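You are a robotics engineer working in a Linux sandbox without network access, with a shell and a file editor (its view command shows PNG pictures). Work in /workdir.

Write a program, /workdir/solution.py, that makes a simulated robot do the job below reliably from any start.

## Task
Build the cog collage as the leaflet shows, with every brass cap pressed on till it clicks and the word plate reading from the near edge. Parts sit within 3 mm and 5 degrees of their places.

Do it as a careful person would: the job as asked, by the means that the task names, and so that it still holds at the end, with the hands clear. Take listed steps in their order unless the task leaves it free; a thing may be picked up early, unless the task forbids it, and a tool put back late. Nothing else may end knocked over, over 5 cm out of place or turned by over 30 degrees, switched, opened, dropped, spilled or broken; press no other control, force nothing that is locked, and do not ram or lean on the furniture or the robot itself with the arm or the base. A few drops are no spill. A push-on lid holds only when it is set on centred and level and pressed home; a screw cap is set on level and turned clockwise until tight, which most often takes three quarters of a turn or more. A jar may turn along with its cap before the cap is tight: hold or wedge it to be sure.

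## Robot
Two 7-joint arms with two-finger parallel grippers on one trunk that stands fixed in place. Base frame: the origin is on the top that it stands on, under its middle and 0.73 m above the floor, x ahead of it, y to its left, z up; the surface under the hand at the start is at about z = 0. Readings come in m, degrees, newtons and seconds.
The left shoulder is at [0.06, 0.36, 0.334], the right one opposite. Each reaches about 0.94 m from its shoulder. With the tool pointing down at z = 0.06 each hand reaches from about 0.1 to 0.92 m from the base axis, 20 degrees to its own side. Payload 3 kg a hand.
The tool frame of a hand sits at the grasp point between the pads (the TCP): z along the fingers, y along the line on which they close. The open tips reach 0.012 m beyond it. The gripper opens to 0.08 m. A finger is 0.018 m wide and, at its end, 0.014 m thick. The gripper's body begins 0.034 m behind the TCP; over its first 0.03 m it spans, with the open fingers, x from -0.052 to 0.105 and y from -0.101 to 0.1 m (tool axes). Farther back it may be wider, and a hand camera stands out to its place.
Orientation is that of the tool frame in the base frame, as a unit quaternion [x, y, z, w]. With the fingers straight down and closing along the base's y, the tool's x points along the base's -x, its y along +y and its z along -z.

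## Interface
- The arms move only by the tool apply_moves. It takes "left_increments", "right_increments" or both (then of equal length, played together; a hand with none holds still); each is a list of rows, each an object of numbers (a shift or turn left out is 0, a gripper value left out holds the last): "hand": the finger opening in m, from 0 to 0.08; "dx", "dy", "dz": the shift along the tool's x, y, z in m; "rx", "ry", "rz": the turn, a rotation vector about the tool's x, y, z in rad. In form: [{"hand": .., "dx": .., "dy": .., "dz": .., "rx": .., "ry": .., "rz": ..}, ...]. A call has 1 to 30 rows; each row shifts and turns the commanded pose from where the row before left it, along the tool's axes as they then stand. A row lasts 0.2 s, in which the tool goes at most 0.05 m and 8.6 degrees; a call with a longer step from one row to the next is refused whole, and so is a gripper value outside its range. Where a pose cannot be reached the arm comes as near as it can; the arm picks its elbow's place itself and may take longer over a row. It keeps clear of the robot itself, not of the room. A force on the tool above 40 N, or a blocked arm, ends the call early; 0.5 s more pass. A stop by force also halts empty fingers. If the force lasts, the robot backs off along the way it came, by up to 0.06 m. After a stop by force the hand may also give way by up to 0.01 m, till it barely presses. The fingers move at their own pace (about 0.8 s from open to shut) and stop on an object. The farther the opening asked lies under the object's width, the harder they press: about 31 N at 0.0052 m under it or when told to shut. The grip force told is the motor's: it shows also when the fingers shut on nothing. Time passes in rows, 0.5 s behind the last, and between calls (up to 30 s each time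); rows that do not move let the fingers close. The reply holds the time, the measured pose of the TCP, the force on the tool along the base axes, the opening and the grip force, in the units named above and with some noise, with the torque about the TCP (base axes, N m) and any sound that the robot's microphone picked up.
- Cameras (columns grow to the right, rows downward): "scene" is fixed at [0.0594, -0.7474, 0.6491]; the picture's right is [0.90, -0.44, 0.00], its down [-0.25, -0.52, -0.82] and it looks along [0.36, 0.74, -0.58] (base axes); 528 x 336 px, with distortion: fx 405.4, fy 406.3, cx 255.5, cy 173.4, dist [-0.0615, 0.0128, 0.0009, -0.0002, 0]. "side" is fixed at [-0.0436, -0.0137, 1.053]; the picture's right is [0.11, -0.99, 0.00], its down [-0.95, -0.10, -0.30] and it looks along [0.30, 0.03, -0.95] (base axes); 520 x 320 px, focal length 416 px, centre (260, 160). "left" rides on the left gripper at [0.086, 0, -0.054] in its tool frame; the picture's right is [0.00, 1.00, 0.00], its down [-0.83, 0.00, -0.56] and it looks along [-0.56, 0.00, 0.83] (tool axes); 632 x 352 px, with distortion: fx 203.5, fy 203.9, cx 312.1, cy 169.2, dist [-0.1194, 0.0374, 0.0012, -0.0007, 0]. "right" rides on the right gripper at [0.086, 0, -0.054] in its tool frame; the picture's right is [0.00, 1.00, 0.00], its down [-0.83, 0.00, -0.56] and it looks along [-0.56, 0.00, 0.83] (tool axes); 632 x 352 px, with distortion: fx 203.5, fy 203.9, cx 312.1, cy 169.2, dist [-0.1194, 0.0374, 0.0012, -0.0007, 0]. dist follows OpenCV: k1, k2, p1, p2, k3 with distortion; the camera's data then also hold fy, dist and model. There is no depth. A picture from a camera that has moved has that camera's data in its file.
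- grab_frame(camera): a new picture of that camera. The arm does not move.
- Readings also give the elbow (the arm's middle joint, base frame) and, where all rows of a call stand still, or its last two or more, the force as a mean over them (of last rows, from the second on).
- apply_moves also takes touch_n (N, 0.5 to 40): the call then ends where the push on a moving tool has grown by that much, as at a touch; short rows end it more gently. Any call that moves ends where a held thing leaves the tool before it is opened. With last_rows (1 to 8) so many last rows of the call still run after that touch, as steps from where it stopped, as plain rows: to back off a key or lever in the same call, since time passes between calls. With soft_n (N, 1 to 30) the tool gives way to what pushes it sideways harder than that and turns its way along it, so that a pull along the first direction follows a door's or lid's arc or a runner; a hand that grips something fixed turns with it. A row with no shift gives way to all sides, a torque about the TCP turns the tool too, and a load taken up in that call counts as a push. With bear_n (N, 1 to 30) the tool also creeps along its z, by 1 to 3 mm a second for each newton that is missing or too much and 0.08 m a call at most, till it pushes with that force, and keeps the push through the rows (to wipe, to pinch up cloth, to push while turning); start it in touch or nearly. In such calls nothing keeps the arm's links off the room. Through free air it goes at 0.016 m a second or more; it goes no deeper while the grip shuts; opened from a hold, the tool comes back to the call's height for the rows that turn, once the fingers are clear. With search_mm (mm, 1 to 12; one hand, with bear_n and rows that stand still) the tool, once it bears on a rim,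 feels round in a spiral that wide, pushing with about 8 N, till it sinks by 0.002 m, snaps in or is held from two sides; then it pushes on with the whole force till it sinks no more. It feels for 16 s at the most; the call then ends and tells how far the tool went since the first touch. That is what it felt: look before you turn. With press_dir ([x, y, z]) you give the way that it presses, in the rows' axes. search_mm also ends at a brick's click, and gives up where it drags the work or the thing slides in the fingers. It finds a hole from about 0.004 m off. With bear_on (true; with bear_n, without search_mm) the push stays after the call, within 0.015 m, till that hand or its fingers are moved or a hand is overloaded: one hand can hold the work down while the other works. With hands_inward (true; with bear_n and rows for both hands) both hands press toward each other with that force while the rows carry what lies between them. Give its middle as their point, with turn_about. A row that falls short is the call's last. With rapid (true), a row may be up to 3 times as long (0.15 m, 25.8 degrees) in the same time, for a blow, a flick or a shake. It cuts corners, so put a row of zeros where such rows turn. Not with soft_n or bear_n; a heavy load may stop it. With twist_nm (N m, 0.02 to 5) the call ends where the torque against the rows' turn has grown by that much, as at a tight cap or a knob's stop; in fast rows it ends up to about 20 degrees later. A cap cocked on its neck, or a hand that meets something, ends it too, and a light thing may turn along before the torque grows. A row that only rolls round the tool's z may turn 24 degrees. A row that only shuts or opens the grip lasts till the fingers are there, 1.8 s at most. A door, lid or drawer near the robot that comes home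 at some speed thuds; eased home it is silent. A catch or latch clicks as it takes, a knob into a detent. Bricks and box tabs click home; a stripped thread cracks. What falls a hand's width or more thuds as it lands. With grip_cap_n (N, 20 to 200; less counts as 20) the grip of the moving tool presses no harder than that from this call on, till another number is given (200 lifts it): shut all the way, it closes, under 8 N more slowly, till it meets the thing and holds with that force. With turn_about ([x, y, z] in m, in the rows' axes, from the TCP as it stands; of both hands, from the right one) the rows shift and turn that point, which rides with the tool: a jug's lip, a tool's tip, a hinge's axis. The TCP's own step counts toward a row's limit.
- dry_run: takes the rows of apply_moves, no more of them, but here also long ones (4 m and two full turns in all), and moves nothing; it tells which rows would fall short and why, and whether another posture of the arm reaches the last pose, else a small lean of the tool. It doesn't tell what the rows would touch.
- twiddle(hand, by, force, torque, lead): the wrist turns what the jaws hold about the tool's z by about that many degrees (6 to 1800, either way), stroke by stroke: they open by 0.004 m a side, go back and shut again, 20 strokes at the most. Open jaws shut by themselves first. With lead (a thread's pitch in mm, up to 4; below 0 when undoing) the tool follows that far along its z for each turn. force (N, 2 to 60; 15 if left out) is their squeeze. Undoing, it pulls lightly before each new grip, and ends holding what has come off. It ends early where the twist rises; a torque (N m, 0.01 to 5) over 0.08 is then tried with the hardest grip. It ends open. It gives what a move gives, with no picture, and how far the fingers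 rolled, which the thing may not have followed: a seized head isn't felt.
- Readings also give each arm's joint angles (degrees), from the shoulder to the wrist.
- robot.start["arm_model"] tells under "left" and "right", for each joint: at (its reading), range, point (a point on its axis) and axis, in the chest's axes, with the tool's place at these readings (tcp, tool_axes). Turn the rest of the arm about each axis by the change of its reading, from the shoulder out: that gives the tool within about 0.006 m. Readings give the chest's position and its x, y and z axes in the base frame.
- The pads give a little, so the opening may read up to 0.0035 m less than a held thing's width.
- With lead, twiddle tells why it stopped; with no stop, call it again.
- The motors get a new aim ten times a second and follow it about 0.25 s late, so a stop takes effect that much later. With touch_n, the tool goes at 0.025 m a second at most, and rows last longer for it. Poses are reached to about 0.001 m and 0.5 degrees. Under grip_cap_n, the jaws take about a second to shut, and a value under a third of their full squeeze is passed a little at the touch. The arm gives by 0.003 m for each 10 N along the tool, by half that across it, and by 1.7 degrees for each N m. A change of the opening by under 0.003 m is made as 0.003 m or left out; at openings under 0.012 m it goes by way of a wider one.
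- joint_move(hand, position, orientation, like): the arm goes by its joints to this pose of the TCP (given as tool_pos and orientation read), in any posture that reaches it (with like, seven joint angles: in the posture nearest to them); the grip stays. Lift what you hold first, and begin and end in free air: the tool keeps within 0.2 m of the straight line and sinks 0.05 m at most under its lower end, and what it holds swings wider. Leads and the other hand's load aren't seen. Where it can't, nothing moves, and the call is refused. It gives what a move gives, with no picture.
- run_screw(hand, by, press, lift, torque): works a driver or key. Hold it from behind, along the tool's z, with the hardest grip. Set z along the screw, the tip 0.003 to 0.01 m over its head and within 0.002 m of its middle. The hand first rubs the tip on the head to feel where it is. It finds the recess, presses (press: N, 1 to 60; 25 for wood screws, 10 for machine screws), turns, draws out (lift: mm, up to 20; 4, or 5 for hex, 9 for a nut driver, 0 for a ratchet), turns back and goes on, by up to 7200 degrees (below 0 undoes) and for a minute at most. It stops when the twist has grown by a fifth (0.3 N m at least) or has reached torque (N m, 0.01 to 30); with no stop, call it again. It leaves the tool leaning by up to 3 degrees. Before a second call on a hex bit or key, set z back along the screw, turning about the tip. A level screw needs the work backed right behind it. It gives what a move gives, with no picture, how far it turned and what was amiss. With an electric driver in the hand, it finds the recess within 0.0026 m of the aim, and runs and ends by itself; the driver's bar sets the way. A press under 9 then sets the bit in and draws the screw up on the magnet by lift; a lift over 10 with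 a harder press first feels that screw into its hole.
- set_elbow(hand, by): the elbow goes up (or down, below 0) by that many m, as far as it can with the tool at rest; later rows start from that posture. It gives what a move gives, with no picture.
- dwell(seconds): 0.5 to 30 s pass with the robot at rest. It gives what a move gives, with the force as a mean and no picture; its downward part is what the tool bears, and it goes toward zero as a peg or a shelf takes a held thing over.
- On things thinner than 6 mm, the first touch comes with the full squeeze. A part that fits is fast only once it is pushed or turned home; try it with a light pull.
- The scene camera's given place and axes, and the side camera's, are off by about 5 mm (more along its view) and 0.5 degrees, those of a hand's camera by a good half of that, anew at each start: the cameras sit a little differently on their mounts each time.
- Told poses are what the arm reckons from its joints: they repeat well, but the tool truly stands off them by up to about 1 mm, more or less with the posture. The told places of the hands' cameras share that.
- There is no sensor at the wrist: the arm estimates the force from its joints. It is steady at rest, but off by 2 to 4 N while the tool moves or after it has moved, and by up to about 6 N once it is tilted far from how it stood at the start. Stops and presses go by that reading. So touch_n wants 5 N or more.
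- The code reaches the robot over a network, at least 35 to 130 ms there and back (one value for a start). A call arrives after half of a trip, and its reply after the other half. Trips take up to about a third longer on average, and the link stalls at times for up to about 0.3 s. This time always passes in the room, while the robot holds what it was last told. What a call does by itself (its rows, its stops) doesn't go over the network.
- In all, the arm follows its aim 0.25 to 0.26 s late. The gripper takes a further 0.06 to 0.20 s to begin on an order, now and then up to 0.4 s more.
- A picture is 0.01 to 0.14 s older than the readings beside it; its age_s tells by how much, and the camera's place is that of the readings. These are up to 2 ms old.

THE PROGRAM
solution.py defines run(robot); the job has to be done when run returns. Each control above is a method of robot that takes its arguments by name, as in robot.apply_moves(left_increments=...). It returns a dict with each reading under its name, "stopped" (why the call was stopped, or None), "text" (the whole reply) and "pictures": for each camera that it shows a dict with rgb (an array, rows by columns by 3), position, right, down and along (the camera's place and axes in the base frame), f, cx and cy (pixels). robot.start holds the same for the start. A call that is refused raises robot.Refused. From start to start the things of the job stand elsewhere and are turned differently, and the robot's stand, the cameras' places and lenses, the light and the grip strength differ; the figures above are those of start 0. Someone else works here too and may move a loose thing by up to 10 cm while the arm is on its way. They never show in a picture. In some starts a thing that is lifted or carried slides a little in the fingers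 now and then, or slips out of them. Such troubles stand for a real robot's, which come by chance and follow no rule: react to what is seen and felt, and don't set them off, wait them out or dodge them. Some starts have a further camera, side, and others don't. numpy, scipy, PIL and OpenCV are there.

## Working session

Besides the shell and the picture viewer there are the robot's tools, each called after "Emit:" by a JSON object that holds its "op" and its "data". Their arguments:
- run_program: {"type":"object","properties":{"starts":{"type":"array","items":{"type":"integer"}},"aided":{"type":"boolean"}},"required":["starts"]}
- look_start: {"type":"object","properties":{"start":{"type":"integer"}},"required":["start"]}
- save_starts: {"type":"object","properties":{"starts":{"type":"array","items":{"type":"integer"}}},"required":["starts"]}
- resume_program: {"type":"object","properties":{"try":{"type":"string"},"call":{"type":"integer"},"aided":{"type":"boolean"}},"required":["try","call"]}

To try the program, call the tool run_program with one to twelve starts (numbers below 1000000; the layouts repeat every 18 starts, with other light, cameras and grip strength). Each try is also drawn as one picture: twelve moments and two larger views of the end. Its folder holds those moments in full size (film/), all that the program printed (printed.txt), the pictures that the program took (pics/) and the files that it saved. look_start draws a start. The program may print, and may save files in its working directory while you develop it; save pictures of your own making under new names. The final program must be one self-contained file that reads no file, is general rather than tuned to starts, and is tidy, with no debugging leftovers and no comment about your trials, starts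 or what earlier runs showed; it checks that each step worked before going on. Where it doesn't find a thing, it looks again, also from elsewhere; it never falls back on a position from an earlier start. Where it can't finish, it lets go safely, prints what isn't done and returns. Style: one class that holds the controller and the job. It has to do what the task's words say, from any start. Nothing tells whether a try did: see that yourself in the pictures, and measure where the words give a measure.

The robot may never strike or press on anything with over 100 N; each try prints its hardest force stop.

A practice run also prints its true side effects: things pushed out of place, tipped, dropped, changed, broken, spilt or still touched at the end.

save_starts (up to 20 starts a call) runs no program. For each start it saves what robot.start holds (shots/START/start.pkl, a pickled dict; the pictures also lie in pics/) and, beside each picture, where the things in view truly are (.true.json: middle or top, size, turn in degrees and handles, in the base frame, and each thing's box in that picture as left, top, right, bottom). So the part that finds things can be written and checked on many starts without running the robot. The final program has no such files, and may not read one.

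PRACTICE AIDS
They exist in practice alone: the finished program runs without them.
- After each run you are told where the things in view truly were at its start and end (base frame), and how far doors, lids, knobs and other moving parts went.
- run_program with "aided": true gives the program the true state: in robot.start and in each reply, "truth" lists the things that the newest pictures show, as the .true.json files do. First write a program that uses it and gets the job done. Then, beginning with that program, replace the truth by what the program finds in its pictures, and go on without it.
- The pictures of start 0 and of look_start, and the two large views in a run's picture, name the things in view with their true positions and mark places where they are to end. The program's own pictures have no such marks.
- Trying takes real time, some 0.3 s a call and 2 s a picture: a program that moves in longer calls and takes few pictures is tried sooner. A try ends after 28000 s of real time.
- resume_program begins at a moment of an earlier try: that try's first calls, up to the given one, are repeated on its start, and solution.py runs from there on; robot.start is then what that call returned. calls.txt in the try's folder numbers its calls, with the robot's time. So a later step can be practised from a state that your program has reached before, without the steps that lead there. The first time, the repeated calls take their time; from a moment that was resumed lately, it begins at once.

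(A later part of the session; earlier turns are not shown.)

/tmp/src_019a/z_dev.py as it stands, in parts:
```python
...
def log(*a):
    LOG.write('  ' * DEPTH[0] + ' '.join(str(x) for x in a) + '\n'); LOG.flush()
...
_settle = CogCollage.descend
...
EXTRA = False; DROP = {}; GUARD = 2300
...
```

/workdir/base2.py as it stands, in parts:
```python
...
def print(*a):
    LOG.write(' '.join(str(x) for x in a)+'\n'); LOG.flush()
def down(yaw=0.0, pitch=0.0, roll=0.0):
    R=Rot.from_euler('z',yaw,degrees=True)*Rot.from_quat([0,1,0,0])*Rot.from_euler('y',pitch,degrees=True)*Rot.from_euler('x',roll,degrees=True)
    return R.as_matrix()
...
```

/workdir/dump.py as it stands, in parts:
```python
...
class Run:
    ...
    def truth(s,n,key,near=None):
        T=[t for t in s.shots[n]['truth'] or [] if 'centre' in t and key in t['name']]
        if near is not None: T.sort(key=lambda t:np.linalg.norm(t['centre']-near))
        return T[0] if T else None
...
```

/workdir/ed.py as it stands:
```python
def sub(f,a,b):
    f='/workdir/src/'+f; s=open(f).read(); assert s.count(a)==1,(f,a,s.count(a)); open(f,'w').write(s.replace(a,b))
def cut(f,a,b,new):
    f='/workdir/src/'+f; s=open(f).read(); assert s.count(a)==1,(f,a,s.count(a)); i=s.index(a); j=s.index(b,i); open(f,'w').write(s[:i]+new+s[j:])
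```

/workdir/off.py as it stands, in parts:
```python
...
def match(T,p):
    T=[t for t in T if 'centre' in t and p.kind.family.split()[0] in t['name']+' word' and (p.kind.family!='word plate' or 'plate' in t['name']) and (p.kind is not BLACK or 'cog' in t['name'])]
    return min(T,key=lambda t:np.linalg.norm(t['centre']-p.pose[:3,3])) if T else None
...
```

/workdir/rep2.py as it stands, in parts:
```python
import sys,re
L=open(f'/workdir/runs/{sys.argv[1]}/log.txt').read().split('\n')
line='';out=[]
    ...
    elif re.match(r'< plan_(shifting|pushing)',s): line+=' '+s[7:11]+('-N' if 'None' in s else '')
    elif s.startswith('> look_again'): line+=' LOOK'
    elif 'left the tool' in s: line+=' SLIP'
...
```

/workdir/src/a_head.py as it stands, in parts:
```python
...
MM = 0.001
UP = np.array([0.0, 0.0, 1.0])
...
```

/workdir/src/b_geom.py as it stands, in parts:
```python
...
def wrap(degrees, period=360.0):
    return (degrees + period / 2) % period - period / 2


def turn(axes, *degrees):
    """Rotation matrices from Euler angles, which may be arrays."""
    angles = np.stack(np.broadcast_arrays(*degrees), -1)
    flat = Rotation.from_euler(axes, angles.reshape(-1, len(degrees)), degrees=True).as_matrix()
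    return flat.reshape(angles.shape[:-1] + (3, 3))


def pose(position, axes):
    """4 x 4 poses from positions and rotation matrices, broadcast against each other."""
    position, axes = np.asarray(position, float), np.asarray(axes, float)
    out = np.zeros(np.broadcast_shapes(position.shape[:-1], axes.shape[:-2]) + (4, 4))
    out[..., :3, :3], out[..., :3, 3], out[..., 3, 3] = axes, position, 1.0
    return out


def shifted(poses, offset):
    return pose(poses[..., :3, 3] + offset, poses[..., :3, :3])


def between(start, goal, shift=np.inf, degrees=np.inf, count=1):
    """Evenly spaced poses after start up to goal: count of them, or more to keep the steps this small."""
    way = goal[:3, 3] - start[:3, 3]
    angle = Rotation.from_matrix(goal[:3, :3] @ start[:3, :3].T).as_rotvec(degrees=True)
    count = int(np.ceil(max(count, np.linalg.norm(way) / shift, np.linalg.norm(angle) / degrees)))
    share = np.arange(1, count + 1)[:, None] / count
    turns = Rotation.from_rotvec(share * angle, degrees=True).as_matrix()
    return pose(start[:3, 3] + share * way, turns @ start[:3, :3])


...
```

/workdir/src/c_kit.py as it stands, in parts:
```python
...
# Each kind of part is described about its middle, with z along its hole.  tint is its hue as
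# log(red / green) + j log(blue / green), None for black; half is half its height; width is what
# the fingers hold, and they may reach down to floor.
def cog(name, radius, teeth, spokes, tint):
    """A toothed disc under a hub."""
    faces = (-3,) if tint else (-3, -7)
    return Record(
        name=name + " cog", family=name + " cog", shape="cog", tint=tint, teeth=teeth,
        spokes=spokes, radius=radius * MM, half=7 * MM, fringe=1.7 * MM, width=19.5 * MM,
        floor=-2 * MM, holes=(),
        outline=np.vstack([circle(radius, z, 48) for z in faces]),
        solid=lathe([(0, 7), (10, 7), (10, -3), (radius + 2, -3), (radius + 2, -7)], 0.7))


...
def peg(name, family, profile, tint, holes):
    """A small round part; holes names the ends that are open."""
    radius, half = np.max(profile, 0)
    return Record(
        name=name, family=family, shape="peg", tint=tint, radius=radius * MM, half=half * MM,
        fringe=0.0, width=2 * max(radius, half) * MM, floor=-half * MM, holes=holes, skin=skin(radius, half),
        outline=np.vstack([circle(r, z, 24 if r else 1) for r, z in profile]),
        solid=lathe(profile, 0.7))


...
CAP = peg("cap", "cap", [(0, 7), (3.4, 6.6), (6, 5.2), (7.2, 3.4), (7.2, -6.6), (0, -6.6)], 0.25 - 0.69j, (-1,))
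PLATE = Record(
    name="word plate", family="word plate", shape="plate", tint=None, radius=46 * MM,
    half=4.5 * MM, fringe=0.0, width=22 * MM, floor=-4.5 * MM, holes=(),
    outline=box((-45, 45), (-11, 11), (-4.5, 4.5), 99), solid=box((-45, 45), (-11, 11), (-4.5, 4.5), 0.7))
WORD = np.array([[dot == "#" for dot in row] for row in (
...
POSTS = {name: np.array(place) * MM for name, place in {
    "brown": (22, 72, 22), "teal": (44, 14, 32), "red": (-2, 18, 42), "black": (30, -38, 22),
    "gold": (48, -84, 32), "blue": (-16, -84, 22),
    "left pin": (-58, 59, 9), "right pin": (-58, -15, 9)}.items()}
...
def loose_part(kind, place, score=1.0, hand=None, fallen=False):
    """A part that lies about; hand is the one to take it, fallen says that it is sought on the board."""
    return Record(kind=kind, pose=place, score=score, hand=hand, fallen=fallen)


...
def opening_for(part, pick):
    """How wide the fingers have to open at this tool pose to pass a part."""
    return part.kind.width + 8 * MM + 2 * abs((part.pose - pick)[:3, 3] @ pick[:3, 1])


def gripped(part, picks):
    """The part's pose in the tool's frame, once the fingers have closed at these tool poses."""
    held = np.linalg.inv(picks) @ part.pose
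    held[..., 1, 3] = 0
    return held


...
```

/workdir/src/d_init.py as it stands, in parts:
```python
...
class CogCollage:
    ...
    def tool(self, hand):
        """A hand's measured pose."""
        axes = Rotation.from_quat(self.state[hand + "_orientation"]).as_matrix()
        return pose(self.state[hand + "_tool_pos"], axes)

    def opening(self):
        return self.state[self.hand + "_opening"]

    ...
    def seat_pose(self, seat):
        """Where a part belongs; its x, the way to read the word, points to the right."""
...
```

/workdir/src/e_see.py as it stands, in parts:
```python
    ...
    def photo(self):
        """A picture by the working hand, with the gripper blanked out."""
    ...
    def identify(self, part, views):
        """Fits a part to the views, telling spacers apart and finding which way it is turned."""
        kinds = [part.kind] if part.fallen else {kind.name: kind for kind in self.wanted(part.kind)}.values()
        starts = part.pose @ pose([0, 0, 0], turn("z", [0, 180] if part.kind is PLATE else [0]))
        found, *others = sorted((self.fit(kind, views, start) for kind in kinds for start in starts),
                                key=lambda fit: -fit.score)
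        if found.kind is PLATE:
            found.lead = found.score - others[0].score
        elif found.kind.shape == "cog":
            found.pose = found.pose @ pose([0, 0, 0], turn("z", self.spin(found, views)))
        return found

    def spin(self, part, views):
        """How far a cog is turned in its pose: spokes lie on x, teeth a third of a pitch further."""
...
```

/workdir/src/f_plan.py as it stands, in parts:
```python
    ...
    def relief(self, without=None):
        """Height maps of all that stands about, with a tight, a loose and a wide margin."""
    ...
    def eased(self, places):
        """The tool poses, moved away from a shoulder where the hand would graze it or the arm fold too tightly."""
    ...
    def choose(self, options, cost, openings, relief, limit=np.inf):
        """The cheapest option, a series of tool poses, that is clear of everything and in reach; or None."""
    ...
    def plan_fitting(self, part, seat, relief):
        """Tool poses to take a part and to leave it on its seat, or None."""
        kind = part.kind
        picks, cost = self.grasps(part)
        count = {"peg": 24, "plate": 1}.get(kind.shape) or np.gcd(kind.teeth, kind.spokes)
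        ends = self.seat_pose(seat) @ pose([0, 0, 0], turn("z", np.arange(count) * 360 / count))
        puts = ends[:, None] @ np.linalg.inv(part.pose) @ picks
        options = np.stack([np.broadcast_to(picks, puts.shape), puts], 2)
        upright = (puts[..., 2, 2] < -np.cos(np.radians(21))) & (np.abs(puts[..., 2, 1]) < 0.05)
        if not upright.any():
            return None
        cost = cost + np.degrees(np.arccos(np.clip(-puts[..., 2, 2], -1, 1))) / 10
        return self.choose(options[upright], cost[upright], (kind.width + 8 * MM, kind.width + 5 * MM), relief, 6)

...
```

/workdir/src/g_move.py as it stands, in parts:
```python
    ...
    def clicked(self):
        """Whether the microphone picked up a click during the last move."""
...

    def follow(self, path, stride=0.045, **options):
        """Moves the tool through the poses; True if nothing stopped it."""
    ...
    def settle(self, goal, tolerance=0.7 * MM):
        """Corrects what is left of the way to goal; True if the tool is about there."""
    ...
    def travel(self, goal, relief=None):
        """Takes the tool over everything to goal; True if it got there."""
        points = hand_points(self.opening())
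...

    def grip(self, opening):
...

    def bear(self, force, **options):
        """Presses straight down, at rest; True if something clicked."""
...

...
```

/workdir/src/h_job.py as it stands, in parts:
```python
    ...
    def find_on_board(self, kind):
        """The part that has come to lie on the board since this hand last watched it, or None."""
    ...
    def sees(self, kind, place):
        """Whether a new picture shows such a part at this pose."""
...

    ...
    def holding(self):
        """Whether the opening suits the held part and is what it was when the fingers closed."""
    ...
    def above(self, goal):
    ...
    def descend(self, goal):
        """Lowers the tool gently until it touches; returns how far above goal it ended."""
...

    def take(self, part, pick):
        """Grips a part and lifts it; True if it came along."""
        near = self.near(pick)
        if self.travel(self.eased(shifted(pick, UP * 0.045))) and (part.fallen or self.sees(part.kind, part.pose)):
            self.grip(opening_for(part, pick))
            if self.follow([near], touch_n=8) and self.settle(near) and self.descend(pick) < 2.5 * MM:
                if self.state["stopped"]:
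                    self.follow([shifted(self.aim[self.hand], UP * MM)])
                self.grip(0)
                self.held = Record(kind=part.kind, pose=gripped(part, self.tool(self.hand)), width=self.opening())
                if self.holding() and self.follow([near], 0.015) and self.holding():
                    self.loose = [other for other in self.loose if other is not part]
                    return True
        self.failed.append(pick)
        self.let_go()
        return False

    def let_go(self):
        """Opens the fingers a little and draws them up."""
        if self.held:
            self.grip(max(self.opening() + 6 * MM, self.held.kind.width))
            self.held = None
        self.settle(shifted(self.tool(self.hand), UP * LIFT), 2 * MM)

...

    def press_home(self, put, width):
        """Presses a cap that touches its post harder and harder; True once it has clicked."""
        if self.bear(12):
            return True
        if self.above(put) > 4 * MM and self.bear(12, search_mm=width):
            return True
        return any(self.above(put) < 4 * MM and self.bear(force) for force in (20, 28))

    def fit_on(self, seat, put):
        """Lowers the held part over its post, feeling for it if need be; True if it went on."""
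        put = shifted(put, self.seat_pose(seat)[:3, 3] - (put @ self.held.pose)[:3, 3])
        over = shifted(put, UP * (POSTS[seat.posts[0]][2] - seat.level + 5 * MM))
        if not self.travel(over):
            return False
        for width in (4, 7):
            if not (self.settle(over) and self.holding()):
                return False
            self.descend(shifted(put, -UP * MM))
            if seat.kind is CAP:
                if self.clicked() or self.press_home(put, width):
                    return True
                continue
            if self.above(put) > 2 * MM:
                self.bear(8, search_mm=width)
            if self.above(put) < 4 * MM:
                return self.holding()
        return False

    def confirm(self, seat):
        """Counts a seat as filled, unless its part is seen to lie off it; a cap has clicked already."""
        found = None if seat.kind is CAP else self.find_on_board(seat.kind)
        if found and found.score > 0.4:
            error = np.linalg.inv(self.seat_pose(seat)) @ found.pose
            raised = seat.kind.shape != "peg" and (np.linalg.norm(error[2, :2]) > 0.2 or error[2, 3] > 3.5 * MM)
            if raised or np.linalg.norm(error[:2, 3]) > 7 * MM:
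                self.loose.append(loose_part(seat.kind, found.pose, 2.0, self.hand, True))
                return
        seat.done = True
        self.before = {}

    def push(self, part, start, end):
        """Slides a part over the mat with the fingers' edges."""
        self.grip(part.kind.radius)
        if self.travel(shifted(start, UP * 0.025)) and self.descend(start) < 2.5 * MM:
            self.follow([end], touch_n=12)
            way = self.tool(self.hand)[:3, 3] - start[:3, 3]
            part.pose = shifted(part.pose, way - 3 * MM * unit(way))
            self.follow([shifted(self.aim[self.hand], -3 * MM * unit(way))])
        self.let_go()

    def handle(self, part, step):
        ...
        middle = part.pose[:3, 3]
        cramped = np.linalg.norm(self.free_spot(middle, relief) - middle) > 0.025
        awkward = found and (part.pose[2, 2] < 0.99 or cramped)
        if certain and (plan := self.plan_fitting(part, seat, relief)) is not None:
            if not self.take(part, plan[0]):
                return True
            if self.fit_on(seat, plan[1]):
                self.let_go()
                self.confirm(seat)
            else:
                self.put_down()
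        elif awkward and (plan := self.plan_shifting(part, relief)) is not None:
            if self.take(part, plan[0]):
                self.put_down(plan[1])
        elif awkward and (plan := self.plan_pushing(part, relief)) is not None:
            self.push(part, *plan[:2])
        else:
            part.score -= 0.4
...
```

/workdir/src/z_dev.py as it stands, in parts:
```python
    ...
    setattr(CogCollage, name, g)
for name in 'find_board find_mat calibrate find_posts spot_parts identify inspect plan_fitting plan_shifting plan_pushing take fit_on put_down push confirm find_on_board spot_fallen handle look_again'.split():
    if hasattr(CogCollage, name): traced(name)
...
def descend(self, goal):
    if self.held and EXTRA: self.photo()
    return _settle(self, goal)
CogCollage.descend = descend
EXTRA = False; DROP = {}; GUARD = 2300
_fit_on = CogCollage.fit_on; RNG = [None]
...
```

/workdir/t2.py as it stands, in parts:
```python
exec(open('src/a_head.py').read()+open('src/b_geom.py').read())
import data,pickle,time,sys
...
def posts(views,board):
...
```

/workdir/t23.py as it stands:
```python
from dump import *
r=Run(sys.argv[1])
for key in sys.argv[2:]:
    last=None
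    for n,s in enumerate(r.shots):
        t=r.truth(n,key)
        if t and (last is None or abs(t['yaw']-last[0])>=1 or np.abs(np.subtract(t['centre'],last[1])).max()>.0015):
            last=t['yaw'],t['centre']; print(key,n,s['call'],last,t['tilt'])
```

```bash
cd /workdir; cat > /tmp/e.py <<'E'
import sys; sys.path.insert(0,'/workdir')
from ed import *
sub('c_kit.py','''# log(red / green) + j log(blue / green), None for black; half is half its height; width is what
# the fingers hold, and they may reach down to floor.
''','''# log(red / green) + j log(blue / green), None for black; half is half its height; width is what
# the fingers hold, and they may reach down to floor; it looks the same in so many turns about z.
''')
sub('c_kit.py','''        floor=-2 * MM, holes=(),
''','''        floor=-2 * MM, holes=(), turns=np.gcd(teeth, spokes),
''')
sub('c_kit.py','''        name=name, family=family, shape="peg", tint=tint, radius=radius * MM, half=half * MM,
''','''        name=name, family=family, shape="peg", tint=tint, radius=radius * MM, half=half * MM, turns=24,
''')
sub('c_kit.py','''width=22 * MM, floor=-4.5 * MM, holes=(),
''','''width=22 * MM, floor=-4.5 * MM, holes=(), turns=1,
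''')
sub('f_plan.py','''        count = {"peg": 24, "plate": 1}.get(kind.shape) or np.gcd(kind.teeth, kind.spokes)
        ends = self.seat_pose(seat) @ pose([0, 0, 0], turn("z", np.arange(count) * 360 / count))
''','''        ends = spun(self.seat_pose(seat), np.arange(kind.turns) * 360 / kind.turns)
''')
sub('b_geom.py','''def between(start''','''def spun(place, degrees):
    """A pose turned about its own z."""
    return place @ pose([0, 0, 0], turn("z", degrees))


def between(start''')
sub('e_see.py','''        starts = part.pose @ pose([0, 0, 0], turn("z", [0, 180] if part.kind is PLATE else [0]))
''','''        starts = spun(part.pose, [0, 180] if part.kind is PLATE else [0])
''')
sub('e_see.py','''            found.pose = found.pose @ pose([0, 0, 0], turn("z", self.spin(found, views)))
''','''            found.pose = spun(found.pose, self.spin(found, views))
''')
cut('h_job.py','    def take(self, part, pick):','    def let_go(self):','''    def grasp(self, part, pick):
        """Closes the fingers on a part; True if they hold it."""
        near = self.near(pick)
        if not self.travel(self.eased(shifted(pick, UP * 0.045))):
            return False
        if not (part.fallen or self.sees(part.kind, part.pose)):
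            return False
        self.grip(opening_for(part, pick))
        if not (self.follow([near], touch_n=8) and self.settle(near) and self.descend(pick) < 2.5 * MM):
            return False
        if self.state["stopped"]:
            self.follow([shifted(self.aim[self.hand], UP * MM)])
        self.grip(0)
        self.held = Record(kind=part.kind, pose=gripped(part, self.tool(self.hand)), width=self.opening())
        return self.holding()

    def take(self, part, pick):
        """Grips a part and lifts it; True if it came along."""
        if self.grasp(part, pick) and self.follow([self.near(pick)], 0.015) and self.holding():
            self.loose = [other for other in self.loose if other is not part]
            return True
        self.failed.append(pick)
        self.let_go()
        return False

''')
cut('h_job.py','    def confirm(self, seat):','    def push(self, part, start, end):','''    def straighten(self, seat, put, angle):
        """Turns a cog back by this angle on its post, in the hold in which it was put there."""
        place = self.seat_pose(seat)
        twist = spun(place, angle) @ np.linalg.inv(place)
        if self.grasp(loose_part(seat.kind, twist @ place, fallen=True), twist @ put):
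            self.follow([np.linalg.inv(twist) @ self.aim[self.hand]])
        self.let_go()

    def confirm(self, seat, put):
        """Counts a seat as filled, unless its part is seen to lie off it; a cap has clicked already."""
        kind = seat.kind
        for _ in range(0 if kind is CAP else 3):
            found = self.find_on_board(kind)
            if not found or found.score < 0.4:
                break
            error = np.linalg.inv(self.seat_pose(seat)) @ found.pose
            raised = kind.shape != "peg" and (np.linalg.norm(error[2, :2]) > 0.2 or error[2, 3] > 3.5 * MM)
            if raised or np.linalg.norm(error[:2, 3]) > 7 * MM:
                self.loose.append(loose_part(kind, found.pose, 2.0, self.hand, True))
                return
            angle = wrap(np.degrees(np.arctan2(error[1, 0], error[0, 0])), 360 / kind.turns)
            if kind.shape != "cog" or abs(angle) < 3:
                break
            self.straighten(seat, put, angle)
        seat.done = True
        self.before = {}

''')
sub('h_job.py','self.confirm(seat)\n','self.confirm(seat, plan[1])\n')
sub('z_dev.py',"put_down push confirm","put_down push straighten confirm")
sub('z_dev.py',"    if self.held and EXTRA: self.photo()\n    return _settle(self, goal)","    if self.held and EXTRA: self.photo()\n    r = _settle(self, goal)\n    if self.held and EXTRA: self.photo()\n    return r")
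sub('z_dev.py',"EXTRA = False","EXTRA = True")
E
python /tmp/e.py; sed -i "s/    elif s.startswith('> look_again')/    elif s.startswith('> straighten'): line+=' TURN'+s.split()[-1][:5]\n    elif s.startswith('> look_again')/" rep2.py; ./mk.sh
```

```text
1554 solution.py
```

Emit:
{"op": "run_program", "data": {"starts": [47,48,50,53,41,49], "aided": true}}

```text
start 47: the program ran to its end; ended at 1257 s after 808 calls; force stops 1, the hardest at 40 N; side effects: none; picture: runs/020_start47/film.png
truly, at the start (base frame, m): brown cog middle [0.41, -0.325, 0.018], turned -90.0 degrees; black cog middle [0.206, 0.117, 0.018], turned -116.0 degrees; blue cog middle [0.348, 0.183, 0.018], turned 36.0 degrees; teal cog middle [0.248, -0.292, 0.018], turned -66.0 degrees; short cog spacer middle [0.442, -0.134, 0.016], turned -35.0 degrees; gold cog middle [0.37, 0.066, 0.018], turned -10.0 degrees; short cog spacer middle [0.434, 0.113, 0.016], turned 4.0 degrees; red cog middle [0.32, -0.415, 0.018], turned -5.0 degrees; tall cog spacer middle [0.337, -0.278, 0.021], turned -86.0 degrees; black word plate middle [0.472, -0.059, 0.016], turned -83.0 degrees; brass post cap middle [0.259, 0.343, 0.007], turned -45.0 degrees; brass post cap middle [0.161, 0.209, 0.007], turned 105.0 degrees; brass post cap middle [0.305, 0.25, 0.018], turned -90.0 degrees; brass post cap middle [0.391, -0.436, 0.018], turned -54.0 degrees; brass post cap middle [0.36, -0.469, 0.018], turned -165.0 degrees; brass post cap middle [0.496, -0.476, 0.018], turned 142.0 degrees
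truly, at the end (base frame, m): brown cog middle [0.332, -0.038, 0.03], turned -30.0 degrees; black cog middle [0.341, -0.148, 0.03], turned -89.0 degrees; blue cog middle [0.294, -0.193, 0.03], turned 0.0 degrees; teal cog middle [0.354, -0.096, 0.04], turned -94.0 degrees; short cog spacer middle [0.359, -0.194, 0.028], turned -34.0 degrees; gold cog middle [0.359, -0.194, 0.04], turned -38.0 degrees; short cog spacer middle [0.355, -0.096, 0.028], turned -29.0 degrees; red cog middle [0.309, -0.092, 0.05], turned 89.0 degrees; tall cog spacer middle [0.309, -0.092, 0.033], turned -35.0 degrees; black word plate middle [0.253, -0.088, 0.028], turned -90.0 degrees; brass post cap middle [0.309, -0.092, 0.065], turned -96.0 degrees; brass post cap middle [0.333, -0.038, 0.045], turned 121.0 degrees; brass post cap middle [0.355, -0.096, 0.055], turned -123.0 degrees; brass post cap middle [0.341, -0.148, 0.045], turned -9.0 degrees; brass post cap middle [0.295, -0.194, 0.045], turned -90.0 degrees; brass post cap middle [0.359, -0.194, 0.055], turned -172.0 degrees
real 1556s cpu 164s sim 1257s calls 808 pics 205

start 48: the program ran to its end; ended at 1151 s after 772 calls; force stops 0; side effects: none; picture: runs/020_start48/film.png
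truly, at the start (base frame, m): brown cog middle [0.41, -0.225, 0.018], turned -90.0 degrees; black cog middle [0.254, 0.202, 0.018], turned 61.0 degrees; blue cog middle [0.395, 0.29, 0.018], turned -56.0 degrees; teal cog middle [0.221, -0.207, 0.018], turned 96.0 degrees; short cog spacer middle [0.418, -0.103, 0.016], turned -109.0 degrees; gold cog middle [0.4, 0.195, 0.018], turned -22.0 degrees; short cog spacer middle [0.44, 0.009, 0.016], turned -2.0 degrees; red cog middle [0.296, -0.353, 0.018], turned 33.0 degrees; tall cog spacer middle [0.447, -0.302, 0.021], turned 116.0 degrees; black word plate middle [0.445, 0.104, 0.016], turned -50.0 degrees; brass post cap middle [0.194, 0.425, 0.007], turned 138.0 degrees; brass post cap middle [0.278, 0.287, 0.018], turned -163.0 degrees; brass post cap middle [0.358, 0.369, 0.018], turned 121.0 degrees; brass post cap middle [0.364, -0.355, 0.018], turned 131.0 degrees; brass post cap middle [0.392, -0.449, 0.007], turned -145.0 degrees; brass post cap middle [0.493, -0.349, 0.018], turned -23.0 degrees
truly, at the end (base frame, m): brown cog middle [0.332, 0.062, 0.03], turned -30.0 degrees; black cog middle [0.34, -0.048, 0.03], turned 54.0 degrees; blue cog middle [0.294, -0.094, 0.03], turned -90.0 degrees; teal cog middle [0.354, 0.004, 0.04], turned 90.0 degrees; short cog spacer middle [0.358, -0.094, 0.028], turned -15.0 degrees; gold cog middle [0.358, -0.094, 0.04], turned -64.0 degrees; short cog spacer middle [0.354, 0.004, 0.028], turned 26.0 degrees; red cog middle [0.308, 0.008, 0.05], turned 91.0 degrees; tall cog spacer middle [0.308, 0.008, 0.033], turned 160.0 degrees; black word plate middle [0.252, 0.012, 0.028], turned -90.0 degrees; brass post cap middle [0.308, 0.008, 0.065], turned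 64.0 degrees; brass post cap middle [0.354, 0.004, 0.055], turned 160.0 degrees; brass post cap middle [0.332, 0.062, 0.045], turned 46.0 degrees; brass post cap middle [0.34, -0.048, 0.045], turned 176.0 degrees; brass post cap middle [0.294, -0.094, 0.045], turned -124.0 degrees; brass post cap middle [0.358, -0.094, 0.055], turned 22.0 degrees
real 1403s cpu 154s sim 1151s calls 772 pics 204

start 50: the program ran to its end; ended at 1235 s after 774 calls; force stops 0; side effects: none; picture: runs/020_start50/film.png
truly, at the start (base frame, m): brown cog middle [0.362, -0.208, 0.018], turned -11.0 degrees; black cog middle [0.151, 0.209, 0.018], turned 15.0 degrees; blue cog middle [0.316, 0.241, 0.018], turned -53.0 degrees; teal cog middle [0.129, -0.212, 0.014], turned 82.0 degrees; short cog spacer middle [0.444, -0.057, 0.016], turned 8.0 degrees; gold cog middle [0.346, 0.172, 0.018], turned -2.0 degrees; short cog spacer middle [0.401, -0.071, 0.016], turned 39.0 degrees; red cog middle [0.299, -0.353, 0.018], turned 150.0 degrees; tall cog spacer middle [0.437, -0.307, 0.021], turned 0.0 degrees; black word plate middle [0.403, 0.045, 0.016], turned -98.0 degrees; brass post cap middle [0.186, 0.404, 0.007], turned 130.0 degrees; brass post cap middle [0.216, 0.254, 0.018], turned -141.0 degrees; brass post cap middle [0.271, 0.355, 0.018], turned 24.0 degrees; brass post cap middle [0.326, -0.293, 0.018], turned -115.0 degrees; brass post cap middle [0.36, -0.37, 0.018], turned -90.0 degrees; brass post cap middle [0.394, -0.324, 0.018], turned -141.0 degrees
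truly, at the end (base frame, m): brown cog middle [0.282, 0.062, 0.03], turned 33.0 degrees; black cog middle [0.29, -0.048, 0.03], turned 57.0 degrees; blue cog middle [0.245, -0.094, 0.03], turned -90.0 degrees; teal cog middle [0.304, 0.003, 0.04], turned 1.0 degrees; gold cog middle [0.308, -0.094, 0.04], turned -39.0 degrees; red cog middle [0.258, 0.007, 0.05], turned -91.0 degrees; tall cog spacer middle [0.259, 0.007, 0.033], turned 62.0 degrees; black word plate middle [0.203, 0.012, 0.028], turned -90.0 degrees; brass post cap middle [0.258, 0.008, 0.065], turned 62.0 degrees; brass post cap middle [0.282, 0.062, 0.045], turned -142.0 degrees; brass post cap middle [0.304, 0.004, 0.055], turned -29.0 degrees; brass post cap middle [0.29, -0.048, 0.045], turned -70.0 degrees; brass post cap middle [0.244, -0.094, 0.045], turned -31.0 degrees; brass post cap middle [0.308, -0.094, 0.055], turned -96.0 degrees; teal t-shirt middle [0.107, -0.688, 0.022], its own corners (two of the hem, then the upper outer ends) [[0.056, -0.695, 0.005], [0.075, -0.686, 0.002], [0.145, -0.745, 0.001], [0.023, -0.61, 0.001]], the middle of its top edge [0.155, -0.644, 0.002], 23% lying open
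real 1519s cpu 159s sim 1235s calls 774 pics 203

start 53: the program ran to its end; ended at 1137 s after 744 calls; force stops 0; side effects: none; picture: runs/020_start53/film.png
truly, at the start (base frame, m): brown cog middle [0.41, -0.225, 0.018], turned -90.0 degrees; black cog middle [0.2, 0.216, 0.018], turned -45.0 degrees; blue cog middle [0.451, 0.248, 0.018], turned -54.0 degrees; teal cog middle [0.246, -0.19, 0.018], turned 131.0 degrees; short cog spacer middle [0.473, 0.001, 0.016], turned -96.0 degrees; gold cog middle [0.345, 0.211, 0.018], turned 51.0 degrees; short cog spacer middle [0.466, 0.188, 0.016], turned -88.0 degrees; red cog middle [0.32, -0.315, 0.018], turned -5.0 degrees; tall cog spacer middle [0.48, -0.346, 0.021], turned -114.0 degrees; black word plate middle [0.481, 0.09, 0.016], turned -100.0 degrees; brass post cap middle [0.243, 0.322, 0.018], turned -2.0 degrees; brass post cap middle [0.311, 0.373, 0.018], turned -111.0 degrees; brass post cap middle [0.373, -0.353, 0.018], turned 5.0 degrees; brass post cap middle [0.435, -0.377, 0.018], turned 163.0 degrees; brass post cap middle [0.456, -0.3, 0.018], turned 3.0 degrees; collage leaflet middle [0.62, 0.01, 0.133], turned -90.0 degrees
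truly, at the end (base frame, m): brown cog middle [0.333, 0.062, 0.03], turned -30.0 degrees; black cog middle [0.34, -0.048, 0.03], turned -18.0 degrees; blue cog middle [0.294, -0.095, 0.03], turned -92.0 degrees; teal cog middle [0.354, 0.003, 0.04], turned -180.0 degrees; gold cog middle [0.358, -0.094, 0.04], turned 13.0 degrees; red cog middle [0.308, 0.007, 0.05], turned 90.0 degrees; tall cog spacer middle [0.309, 0.007, 0.033], turned -69.0 degrees; black word plate middle [0.252, 0.012, 0.028], turned -90.0 degrees; brass post cap middle [0.354, 0.004, 0.055], turned -56.0 degrees; brass post cap middle [0.332, 0.062, 0.045], turned -17.0 degrees; brass post cap middle [0.308, 0.008, 0.065], turned -170.0 degrees; brass post cap middle [0.34, -0.048, 0.045], turned 50.0 degrees; brass post cap middle [0.358, -0.094, 0.055], turned -152.0 degrees; brass post cap middle [0.294, -0.094, 0.045], turned 48.0 degrees; teal t-shirt middle [0.157, -0.688, 0.022], its own corners (two of the hem, then the upper outer ends) [[0.106, -0.695, 0.005], [0.125, -0.686, 0.002], [0.195, -0.745, 0.001], [0.073, -0.61, 0.001]], the middle of its top edge [0.205, -0.644, 0.002], 23% lying open
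real 1386s cpu 155s sim 1137s calls 744 pics 197

start 41: the program ran to its end; ended at 1306 s after 834 calls; force stops 0; side effects: none; picture: runs/020_start41/film.png
truly, at the start (base frame, m): brown cog middle [0.429, -0.221, 0.018], turned -175.0 degrees; black cog middle [0.228, 0.199, 0.018], turned -32.0 degrees; blue cog middle [0.32, 0.289, 0.018], turned 153.0 degrees; teal cog middle [0.243, -0.24, 0.018], turned -75.0 degrees; short cog spacer middle [0.447, -0.113, 0.016], turned -8.0 degrees; gold cog middle [0.43, 0.19, 0.018], turned 42.0 degrees; short cog spacer middle [0.419, -0.032, 0.016], turned -71.0 degrees; red cog middle [0.31, -0.371, 0.018], turned -169.0 degrees; tall cog spacer middle [0.496, -0.435, 0.008], turned -178.0 degrees; black word plate middle [0.455, 0.06, 0.016], turned -86.0 degrees; brass post cap middle [0.172, 0.376, 0.007], turned 4.0 degrees; brass post cap middle [0.252, 0.33, 0.018], turned -93.0 degrees; brass post cap middle [0.305, 0.35, 0.018], turned -90.0 degrees; brass post cap middle [0.415, -0.348, 0.018], turned 44.0 degrees; brass post cap middle [0.393, -0.392, 0.018], turned -163.0 degrees; brass post cap middle [0.475, -0.381, 0.018], turned -146.0 degrees
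truly, at the end (base frame, m): brown cog middle [0.332, 0.062, 0.03], turned -152.0 degrees; black cog middle [0.341, -0.048, 0.03], turned -18.0 degrees; blue cog middle [0.295, -0.094, 0.03], turned 119.0 degrees; teal cog middle [0.355, 0.004, 0.04], turned -90.0 degrees; short cog spacer middle [0.358, -0.094, 0.028], turned 7.0 degrees; gold cog middle [0.359, -0.094, 0.04], turned 13.0 degrees; short cog spacer middle [0.355, 0.004, 0.028], turned -145.0 degrees; red cog middle [0.308, 0.008, 0.05], turned -90.0 degrees; tall cog spacer middle [0.308, 0.008, 0.033], turned -35.0 degrees; black word plate middle [0.252, 0.012, 0.028], turned -90.0 degrees; brass post cap middle [0.308, 0.008, 0.065], turned -51.0 degrees; brass post cap middle [0.332, 0.062, 0.045], turned -115.0 degrees; brass post cap middle [0.354, 0.004, 0.055], turned -134.0 degrees; brass post cap middle [0.34, -0.048, 0.045], turned 90.0 degrees; brass post cap middle [0.358, -0.094, 0.055], turned -119.0 degrees; brass post cap middle [0.294, -0.094, 0.045], turned -100.0 degrees
real 1537s cpu 172s sim 1306s calls 834 pics 218

start 49: the program ran to its end; ended at 1162 s after 765 calls; force stops 0; side effects: none; picture: runs/020_start49/film.png
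truly, at the start (base frame, m): brown cog middle [0.41, -0.225, 0.018], turned -90.0 degrees; black cog middle [0.28, 0.195, 0.018], turned -73.0 degrees; blue cog middle [0.367, 0.273, 0.018], turned -6.0 degrees; teal cog middle [0.204, -0.245, 0.018], turned 175.0 degrees; short cog spacer middle [0.493, -0.142, 0.016], turned 103.0 degrees; gold cog middle [0.4, 0.195, 0.018], turned -22.0 degrees; short cog spacer middle [0.419, -0.092, 0.016], turned -180.0 degrees; red cog middle [0.32, -0.315, 0.018], turned -5.0 degrees; tall cog spacer middle [0.455, -0.155, 0.021], turned -90.0 degrees; black word plate middle [0.43, 0.029, 0.016], turned -91.0 degrees; brass post cap middle [0.154, 0.286, 0.007], turned 92.0 degrees; brass post cap middle [0.217, 0.217, 0.018], turned -89.0 degrees; brass post cap middle [0.321, 0.306, 0.018], turned 49.0 degrees; brass post cap middle [0.381, -0.313, 0.018], turned -142.0 degrees; brass post cap middle [0.378, -0.371, 0.018], turned -65.0 degrees; brass post cap middle [0.472, -0.317, 0.018], turned 128.0 degrees
truly, at the end (base frame, m): brown cog middle [0.332, 0.062, 0.03], turned -30.0 degrees; black cog middle [0.34, -0.049, 0.03], turned -90.0 degrees; blue cog middle [0.294, -0.095, 0.03], turned -31.0 degrees; teal cog middle [0.354, 0.004, 0.04], turned -180.0 degrees; short cog spacer middle [0.354, 0.004, 0.028], turned 178.0 degrees; gold cog middle [0.358, -0.095, 0.04], turned -64.0 degrees; short cog spacer middle [0.357, -0.094, 0.028], turned -179.0 degrees; red cog middle [0.308, 0.008, 0.05], turned 90.0 degrees; tall cog spacer middle [0.308, 0.008, 0.033], turned -45.0 degrees; black word plate middle [0.252, 0.012, 0.028], turned -89.0 degrees; brass post cap middle [0.308, 0.008, 0.065],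 turned 128.0 degrees; brass post cap middle [0.332, 0.062, 0.045], turned -89.0 degrees; brass post cap middle [0.354, 0.004, 0.055], turned 4.0 degrees; brass post cap middle [0.294, -0.094, 0.045], turned -97.0 degrees; brass post cap middle [0.34, -0.048, 0.045], turned -20.0 degrees; brass post cap middle [0.358, -0.094, 0.055], turned 157.0 degrees
real 1441s cpu 159s sim 1162s calls 765 pics 204
```

```bash
cd /workdir; for s in 47 48 50 53 41 49; do echo "== $s"; python rep2.py 020_start$s | grep -v "^[0-9]* [a-z]*: FIT spot0.[3-9][0-9]*([^)]*)$\|cap: FIT$\|: shif$\|^$\|shif-N push" | cut -c1-170; done; grep -B8 -A3 "its limit" runs/020_start47/log.txt | grep -v "photo v" | cut -c1-200; grep -h "held TRUE" runs/020_*/log.txt | grep -v "brass\|short\|tall" | grep -v "dyaw-\?[01]$" | cut -c1-100
```

```text
== 47
366 short: FIT spot0.28(e-3,0,3 t0)
528 teal: FIT spot0.85(e0,-0,0 t0) TURN-4.47 id0.85/T3(e1,-0,-1 t0) spot0.85(e1,-0,-1 t0) TURN-7.48 id0.86/T3(e1,-1,-0 t0) spot0.86(e1,-1,-0 t0) TURN-3.83
635 red: SLIP FORCE fit_on-F
680 red: spot0.87(e0,0,0 t0) FIT id0.87/T1(e1,-0,-0 t0) spot0.87(e1,-0,-0 t0)
22
== 48
81 black: FIT spot0.82(e0,0,-0 t0) TURN18.67 id0.83/T0(e0,1,-0 t0) spot0.83(e0,1,-0 t0)
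387 short: FIT spot0.29(e-2,0,3 t0)
22
== 50
23
== 53
22
== 41
176 blue: inspect-F LOOK
493 tallT(392.7 -271.8 23.1|120 -3 0) s1.0: FIT spot0.51(e-0,1,-1 t0)
25
== 49
1003 plate: inspect-F LOOK
23
    #450 r 2  T(322.6 -415.9 54.7|-5 20 -0) o18.4 F [0.1, -1.0, -1.3] q3,4 [21.7, 165.3] t 685.9  
  < take True  12.2s
  > fit_on seat:red T(308.2 -89.5 64.8|90 20 0)
    #451 r 21  T(308.8 -88.9 98.0|90 20 -0) o18.4 F [-0.6, -1.9, -0.7] q3,4 [54.2, 149.9] t 690.9  
    #452 r 1  T(308.5 -89.4 90.9|90 20 -0) o18.4 F [-0.3, 0.0, 0.7] q3,4 [52.9, 149.7] t 691.7  
    #454 r 10 {'touch_n': 6} T(308.1 -89.5 89.7|90 20 -0) o0.0 F [-0.6, 1.1, 1.2] q3,4 [52.6, 149.7] t 692.5 STOP stopped in row 1 (right hand): the held thing left the tool; the commanded pose is now
    #456 r 5 {'bear_n': 8, 'search_mm': 4} T(311.7 -83.0 74.9|89 20 -0) o0.0 F [-0.5, -1.8, 1.8] q3,4 [48.7, 147.4] t 705.5 STOP stopped in row 5 (right hand): the force on the tool passed its limit a
    #457 r 1  T(308.5 -89.8 91.7|90 20 -0) o0.0 F [0.4, -0.3, -1.3] q3,4 [52.4, 150.0] t 706.3  
  < fit_on False  79.8s
  > put_down
    photo v49 held TRUE brown err[-0.1  0.5 -0.8] tilt1 dyaw2
    photo v50 held TRUE brown err[-0.7  0.4 -0.6] tilt0 dyaw2
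    photo v105 held TRUE teal err[0.5 0.3 0.2] tilt1 dyaw4
    photo v106 held TRUE teal err[-0.2 -0.  -0.3] tilt0 dyaw5
    photo v123 held TRUE red err[ 0.1 -0.  25.6] tilt0 dyaw12
    photo v22 held TRUE black err[-0.   0.6 -0.3] tilt1 dyaw-18
    photo v23 held TRUE black err[ 0.3  0.4 -0.3] tilt0 dyaw-18
    photo v88 held TRUE teal err[1.9 0.8 0.5] tilt1 dyaw4
    photo v89 held TRUE teal err[1.8 0.3 0.1] tilt0 dyaw4
    photo v33 held TRUE black err[0.4 0.8 0. ] tilt2 dyaw-3
    photo v34 held TRUE black err[ 0.8  0.6 -0.2] tilt0 dyaw-3
    photo v38 held TRUE black err[ 0.4 -0.5 -1.1] tilt0 dyaw-3
    photo v39 held TRUE black err[-0.2  0.  -1. ] tilt0 dyaw-3
    photo v49 held TRUE brown err[ 0.9  0.1 -1. ] tilt0 dyaw-2
    photo v50 held TRUE brown err[ 0.1 -0.6 -0.8] tilt0 dyaw-3
    photo v93 held TRUE teal err[ 0.7 -1.  -0.5] tilt1 dyaw-6
    photo v94 held TRUE teal err[-0.2 -0.5 -0. ] tilt0 dyaw-6
    photo v121 held TRUE red err[ 0.2  0.4 -1.1] tilt1 dyaw2
```

```bash
cd /workdir; cat > t24.py <<'E'
from dump import *
import re
rows=[]
for name in [os.path.basename(p) for p in sorted(glob.glob('runs/01[89]_*')+glob.glob('runs/020_*'))]:
    r=Run(name); L=r.log
    for i,l in enumerate(L):
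        m=re.match(r'\s*> take (\w+) cog',l)
        if not m: continue
        j=next(k for k in range(i,len(L)) if '< take' in L[k])
        if 'True' not in L[j] or '> fit_on' not in L[j+1]: continue
        ph=[int(x.split('photo v')[1].split()[0]) for x in L[i:j] if 'photo v' in x]
        if not ph: continue
        t0=r.truth(ph[0],m[1]+' cog')
        T=lambda x:[float(a) for a in re.search(r'\|(\S+) (\S+) (\S+)\) o([\d.]+)',x).groups()]
        a=T(L[j-1])
        k=next(k for k in range(j,len(L)) if '< fit_on' in L[k])
        if 'True' not in L[k]: continue
        b=T([x for x in L[j:k] if x.strip().startswith('#')][-1])
        ph=[int(x.split('photo v')[1].split()[0]) for x in L[k:k+25] if 'photo v' in x][:3]
        t1=[t for t in (r.truth(p,m[1]+' cog') for p in ph) if t]
        if not t0 or not t1 or t0['tilt']>2: continue
        rel=a[0]-t0['yaw']; rot=wrap(t1[0]['yaw']-t0['yaw']-(b[0]-a[0]))
        rows.append((m[1],name[4:],rel%180,a[1],a[3],rot))
pickle.dump(rows,open('/tmp/rows.pkl','wb'))
for k in ('brown','black','blue','gold','teal','red'):
    print(k,' '.join('%d%s:%+d/%.1f'%(x[2],'p' if abs(x[3])>5 else '',x[5],x[4]) for x in sorted(rows,key=lambda x:x[2]) if x[0]==k))
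E
OMP_NUM_THREADS=1 python t24.py; sed -n 528,634p runs/020_start47/log.txt | grep -A14 "> straighten" | grep -v "photo v" | cut -c1-130 | head -36; python t23.py 020_start47 teal
```

```text
brown 15:+0/19.0 15:+0/18.9 15:+0/19.2 15:+0/19.0 15:-1/18.8 15:+1/19.2 15:+4/19.0 15:+0/19.1 15:+0/18.9 15:+0/19.0 15:+0/18.6 45:+1/18.8 45:+0/19.1 105:-2/18.3 135:+0/18.8 150:+5/18.7 150:+1/18.7 150:+3/18.5
black 7:+4/18.4 18p:+0/19.0 24p:+0/18.6 27p:+0/18.6 37:+1/18.6 39p:+0/18.4 47:-1/19.0 81p:+1/18.5 90p:+0/19.0 104:-3/18.4 108:+0/18.3 108p:+0/18.1 117p:+1/18.7 120p:+0/18.6 126:+0/19.0 138p:-3/18.5 150:+3/18.5
blue 0:+0/18.5 0p:+0/18.2 15:-1/19.2 30p:-4/18.2 30:-6/18.7 30:-1/18.5 30p:+0/18.4 30p:-1/18.2 45p:+0/18.7 60:-1/18.9 60:-1/18.9 90:+0/19.2 90:+0/19.1 90:+0/18.9 135:-1/18.6 165p:+0/18.9 165:-1/19.2 165:+0/19.0
gold 9:+1/18.6 19:-1/19.2 24:+0/18.9 39:+1/18.6 41:+6/18.6 43:+4/18.6 60:+0/19.1 82:+14/18.8 90:+0/19.0 99:+0/19.0 99:-1/18.7 105:-1/18.3 114:+1/18.5 118:+0/18.9 124:+0/19.0 148p:+0/18.2 165:+0/18.9 178:+0/18.5
teal 0:+0/18.7 14:-1/19.0 15:+0/19.2 15:+0/19.0 15:+0/19.0 15:+1/19.0 30:-5/18.5 31p:-1/18.4 45:+0/18.8 45p:+0/18.4 61:+1/18.8 61:+1/18.9 89:-1/18.9 90:+0/18.9 91p:+1/18.6 106p:+1/18.4 119p:-1/18.6 135p:+0/18.8
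red 15p:+0/18.9 15p:+0/18.8 15p:+0/19.0 15p:+0/18.8 15p:+0/18.9 15p:+0/18.8 16p:+0/18.6 30p:-1/18.3 45p:+0/18.7 45p:+0/18.7 90:+0/19.2 90p:+0/18.8 90p:+0/18.9 105:+0/18.6 105:+0/18.4 150p:+1/18.3 165p:+0/18.9
    > straighten seat:teal T(354.3 -95.8 52.4|120 0 0) -4.4765
      #387 r 18  T(354.4 -95.4 97.7|115 0 0) o79.7 F [0.7, 0.1, -1.7] q3,4 [54.9, 156.2] t 586.4  
      #388 r 1  T(354.5 -95.6 97.4|116 0 0) o27.7 F [0.6, -0.2, -1.9] q3,4 [54.7, 156.2] t 587.8  
      #389 r 1 {'touch_n': 8} T(354.2 -95.6 73.7|115 0 0) o27.7 F [-1.0, 0.5, 0.9] q3,4 [43.8, 154.6] t 589.3  
      #390 r 1  T(354.2 -95.5 75.0|116 -0 -0) o27.7 F [0.8, 1.1, 0.0] q3,4 [45.0, 154.6] t 590.1  
      #391 r 8 {'touch_n': 6} T(353.7 -95.6 51.9|116 -0 -0) o27.7 F [-0.3, 0.8, 1.7] q3,4 [36.1, 152.8] t 592.3  
      #392 r 1  T(353.7 -95.3 52.0|116 0 0) o18.5 F [1.1, 1.8, 1.9] q3,4 [35.4, 152.8] t 593.3  
      #393 r 1  T(353.6 -95.3 51.9|120 0 0) o18.5 F [0.6, -0.4, 0.8] q3,4 [36.2, 152.7] t 594.1  
      #394 r 1  T(353.6 -95.3 51.9|120 0 0) o24.7 F [0.7, -0.3, 0.4] q3,4 [36.2, 152.7] t 595.1  
      #395 r 1  T(353.4 -95.0 74.6|120 0 0) o24.7 F [-1.5, 1.3, -2.8] q3,4 [44.7, 154.7] t 595.9  
    < straighten None  17.4s
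    > find_on_board teal cog
      #396 r 19  T(388.6 -180.0 111.1|-0 30 0) o24.7 F [-1.6, -1.2, 0.0] q3,4 [33.1, 141.8] t 600.4  
      #397 r 1  T(388.6 -180.0 111.0|-0 30 0) o79.7 F [-1.7, -1.3, -0.1] q3,4 [33.2, 141.8] t 601.9  
--
    > straighten seat:teal T(354.3 -95.8 52.4|120 0 0) -7.4848
      #404 r 18  T(354.6 -95.8 97.9|113 -0 0) o79.7 F [1.1, 1.1, -1.9] q3,4 [57.4, 156.2] t 613.4  
      #405 r 1  T(354.5 -95.8 97.9|113 -0 0) o27.2 F [1.1, 0.9, -1.6] q3,4 [57.4, 156.2] t 614.8  
      #406 r 1 {'touch_n': 8} T(354.0 -95.3 74.0|112 -0 0) o27.2 F [0.8, 1.0, 1.9] q3,4 [45.6, 154.4] t 616.3  
      #407 r 8 {'touch_n': 6} T(353.8 -95.6 52.5|112 -0 0) o27.2 F [1.2, 0.1, 0.4] q3,4 [37.3, 152.6] t 618.5  
      #408 r 1  T(353.8 -95.6 52.5|112 -0 0) o18.7 F [1.3, 0.4, 0.4] q3,4 [37.3, 152.6] t 619.8  
      #409 r 1  T(353.8 -95.8 52.5|120 -0 0) o18.5 F [1.7, 0.6, 0.3] q3,4 [38.6, 152.5] t 620.5  
      #410 r 1  T(353.8 -95.9 52.4|120 -0 0) o24.7 F [1.8, 0.0, 0.0] q3,4 [38.6, 152.5] t 622.0  
      #411 r 1  T(353.7 -96.1 74.6|120 -0 0) o24.7 F [-1.0, 0.3, -0.4] q3,4 [47.2, 154.5] t 622.9  
    < straighten None  16.0s
    > find_on_board teal cog
      #412 r 19  T(388.2 -179.3 110.4|-0 30 -0) o24.7 F [-0.3, -1.2, -0.8] q3,4 [35.7, 141.7] t 627.4  
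      #413 r 1  T(388.1 -179.1 110.4|-0 30 0) o79.9 F [-0.6, -1.5, -0.6] q3,4 [35.7, 141.8] t 628.9  
      #415 r 8  T(338.3 -110.1 137.6|-0 2 0) o79.9 F [1.1, 0.3, -1.2] q3,4 [46.9, 159.6] t 631.3  
--
    > straighten seat:teal T(354.3 -95.8 52.4|120 0 0) -3.8379
      #420 r 19  T(354.7 -95.6 99.0|116 0 0) o79.9 F [3.2, -1.0, -1.2] q3,4 [61.3, 155.8] t 640.4  
      #421 r 1  T(354.2 -95.5 98.8|116 0 0) o27.7 F [2.9, -1.1, -1.2] q3,4 [61.3, 155.9] t 641.8  
      #422 r 1 {'touch_n': 8} T(353.6 -96.1 74.0|116 0 0) o27.7 F [-0.1, -0.5, -0.4] q3,4 [48.5, 154.1] t 643.4  
      #423 r 8 {'touch_n': 6} T(353.7 -96.1 52.5|116 0 0) o27.7 F [1.1, 1.0, 0.7] q3,4 [40.1, 152.2] t 645.6  
      #424 r 1  T(353.7 -96.1 52.5|116 0 0) o18.5 F [1.2, 1.2, 0.9] q3,4 [40.1, 152.2] t 646.6  
teal 0 4 (-66.0, [0.248, -0.292, 0.018]) 0
teal 100 352 (-82.0, [0.387, -0.314, 0.034]) 0
teal 101 354 (-82.0, [0.386, -0.314, 0.018]) 0
teal 105 374 (-94.0, [0.354, -0.096, 0.067]) 1
teal 106 376 (-95.0, [0.355, -0.096, 0.04]) 0
teal 110 398 (-98.0, [0.354, -0.096, 0.04]) 0
teal 113 414 (-94.0, [0.354, -0.096, 0.04]) 0
```

```bash
cd /workdir; cat > /tmp/e.py <<'E'
import sys; sys.path.insert(0,'/workdir')
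from ed import *
cut('h_job.py','    def press_home(self, put, width):','    def confirm(self, seat, put):','''    def press_home(self, put, width):
        """Presses a cap that touches its post harder and harder; True once it has clicked."""
        if self.clicked() or self.holding() and self.bear(12):
            return True
        if self.holding() and self.above(put) > 4 * MM and self.bear(12, search_mm=width):
            return True
        return any(self.holding() and self.above(put) < 4 * MM and self.bear(force) for force in (20, 28))

    def slide_home(self, put, width):
        """Feels for the post if a part has come down on top of it; True once it is down."""
        if self.holding() and self.above(put) > 2 * MM:
            self.bear(8, search_mm=width)
        return self.holding() and self.above(put) < 4 * MM

    def fit_on(self, seat, put):
        """Lowers the held part over its post; True if it went on."""
        put = shifted(put, self.seat_pose(seat)[:3, 3] - (put @ self.held.pose)[:3, 3])
        over = shifted(put, UP * (POSTS[seat.posts[0]][2] - seat.level + 5 * MM))
        home = self.press_home if seat.kind is CAP else self.slide_home
        if self.travel(over):
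            for width in (4, 7):
                if self.holding() and self.settle(over) and self.holding():
                    self.descend(shifted(put, -UP * MM))
                    if home(put, width):
                        return True
        return False

    def straighten(self, seat, put, angle):
        """Turns a cog back by this angle on its post, if possible from the tool pose that left it there."""
        kind, place = seat.kind, self.seat_pose(seat)
        back = place @ np.linalg.inv(spun(place, angle))
        options = np.array([[put, back @ put], [np.linalg.inv(back) @ put, put]])
        plan = self.choose(options, np.array([0, 5]), (kind.width + 8 * MM, kind.width + 5 * MM), self.relief())
        if plan is None:
            return put
        if self.grasp(loose_part(kind, spun(place, angle), fallen=True), plan[0]):
            self.follow([back @ self.aim[self.hand]])
        self.let_go()
        return plan[1]

''')
sub('h_job.py','            self.straighten(seat, put, angle)\n','            put = self.straighten(seat, put, angle)\n')
sub('h_job.py','''        """Turns a cog back by this angle on its post, if possible from the tool pose that left it there."""
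''','''        """Turns a cog back by this angle on its post; put and the result are the tool poses that leave it.

        The hub may roll a little as the fingers close, so they take it as they left it if they can.
        """
''')
sub('z_dev.py',"EXTRA = True","EXTRA = False")
E
python /tmp/e.py; grep -n -A12 "def let_go" src/h_job.py; ./mk.sh
```

```text
173:    def let_go(self):
174-        """Opens the fingers a little and draws them up."""
175-        if self.held:
176-            self.grip(max(self.opening() + 6 * MM, self.held.kind.width))
177-            self.held = None
178-        self.settle(shifted(self.tool(self.hand), UP * LIFT), 2 * MM)
179-
180-    def put_down(self, goal=None):
181-        """Sets down what the fingers hold on a free part of the mat, and notes where to look for it."""
182-        relief, held = self.relief(), self.held
183-        if goal is None:
184-            place = self.aim[self.hand] @ held.pose
185-            foot = [*place[:2, 3], carry(place, held.kind.solid)[:, 2].min()]
1561 solution.py
```

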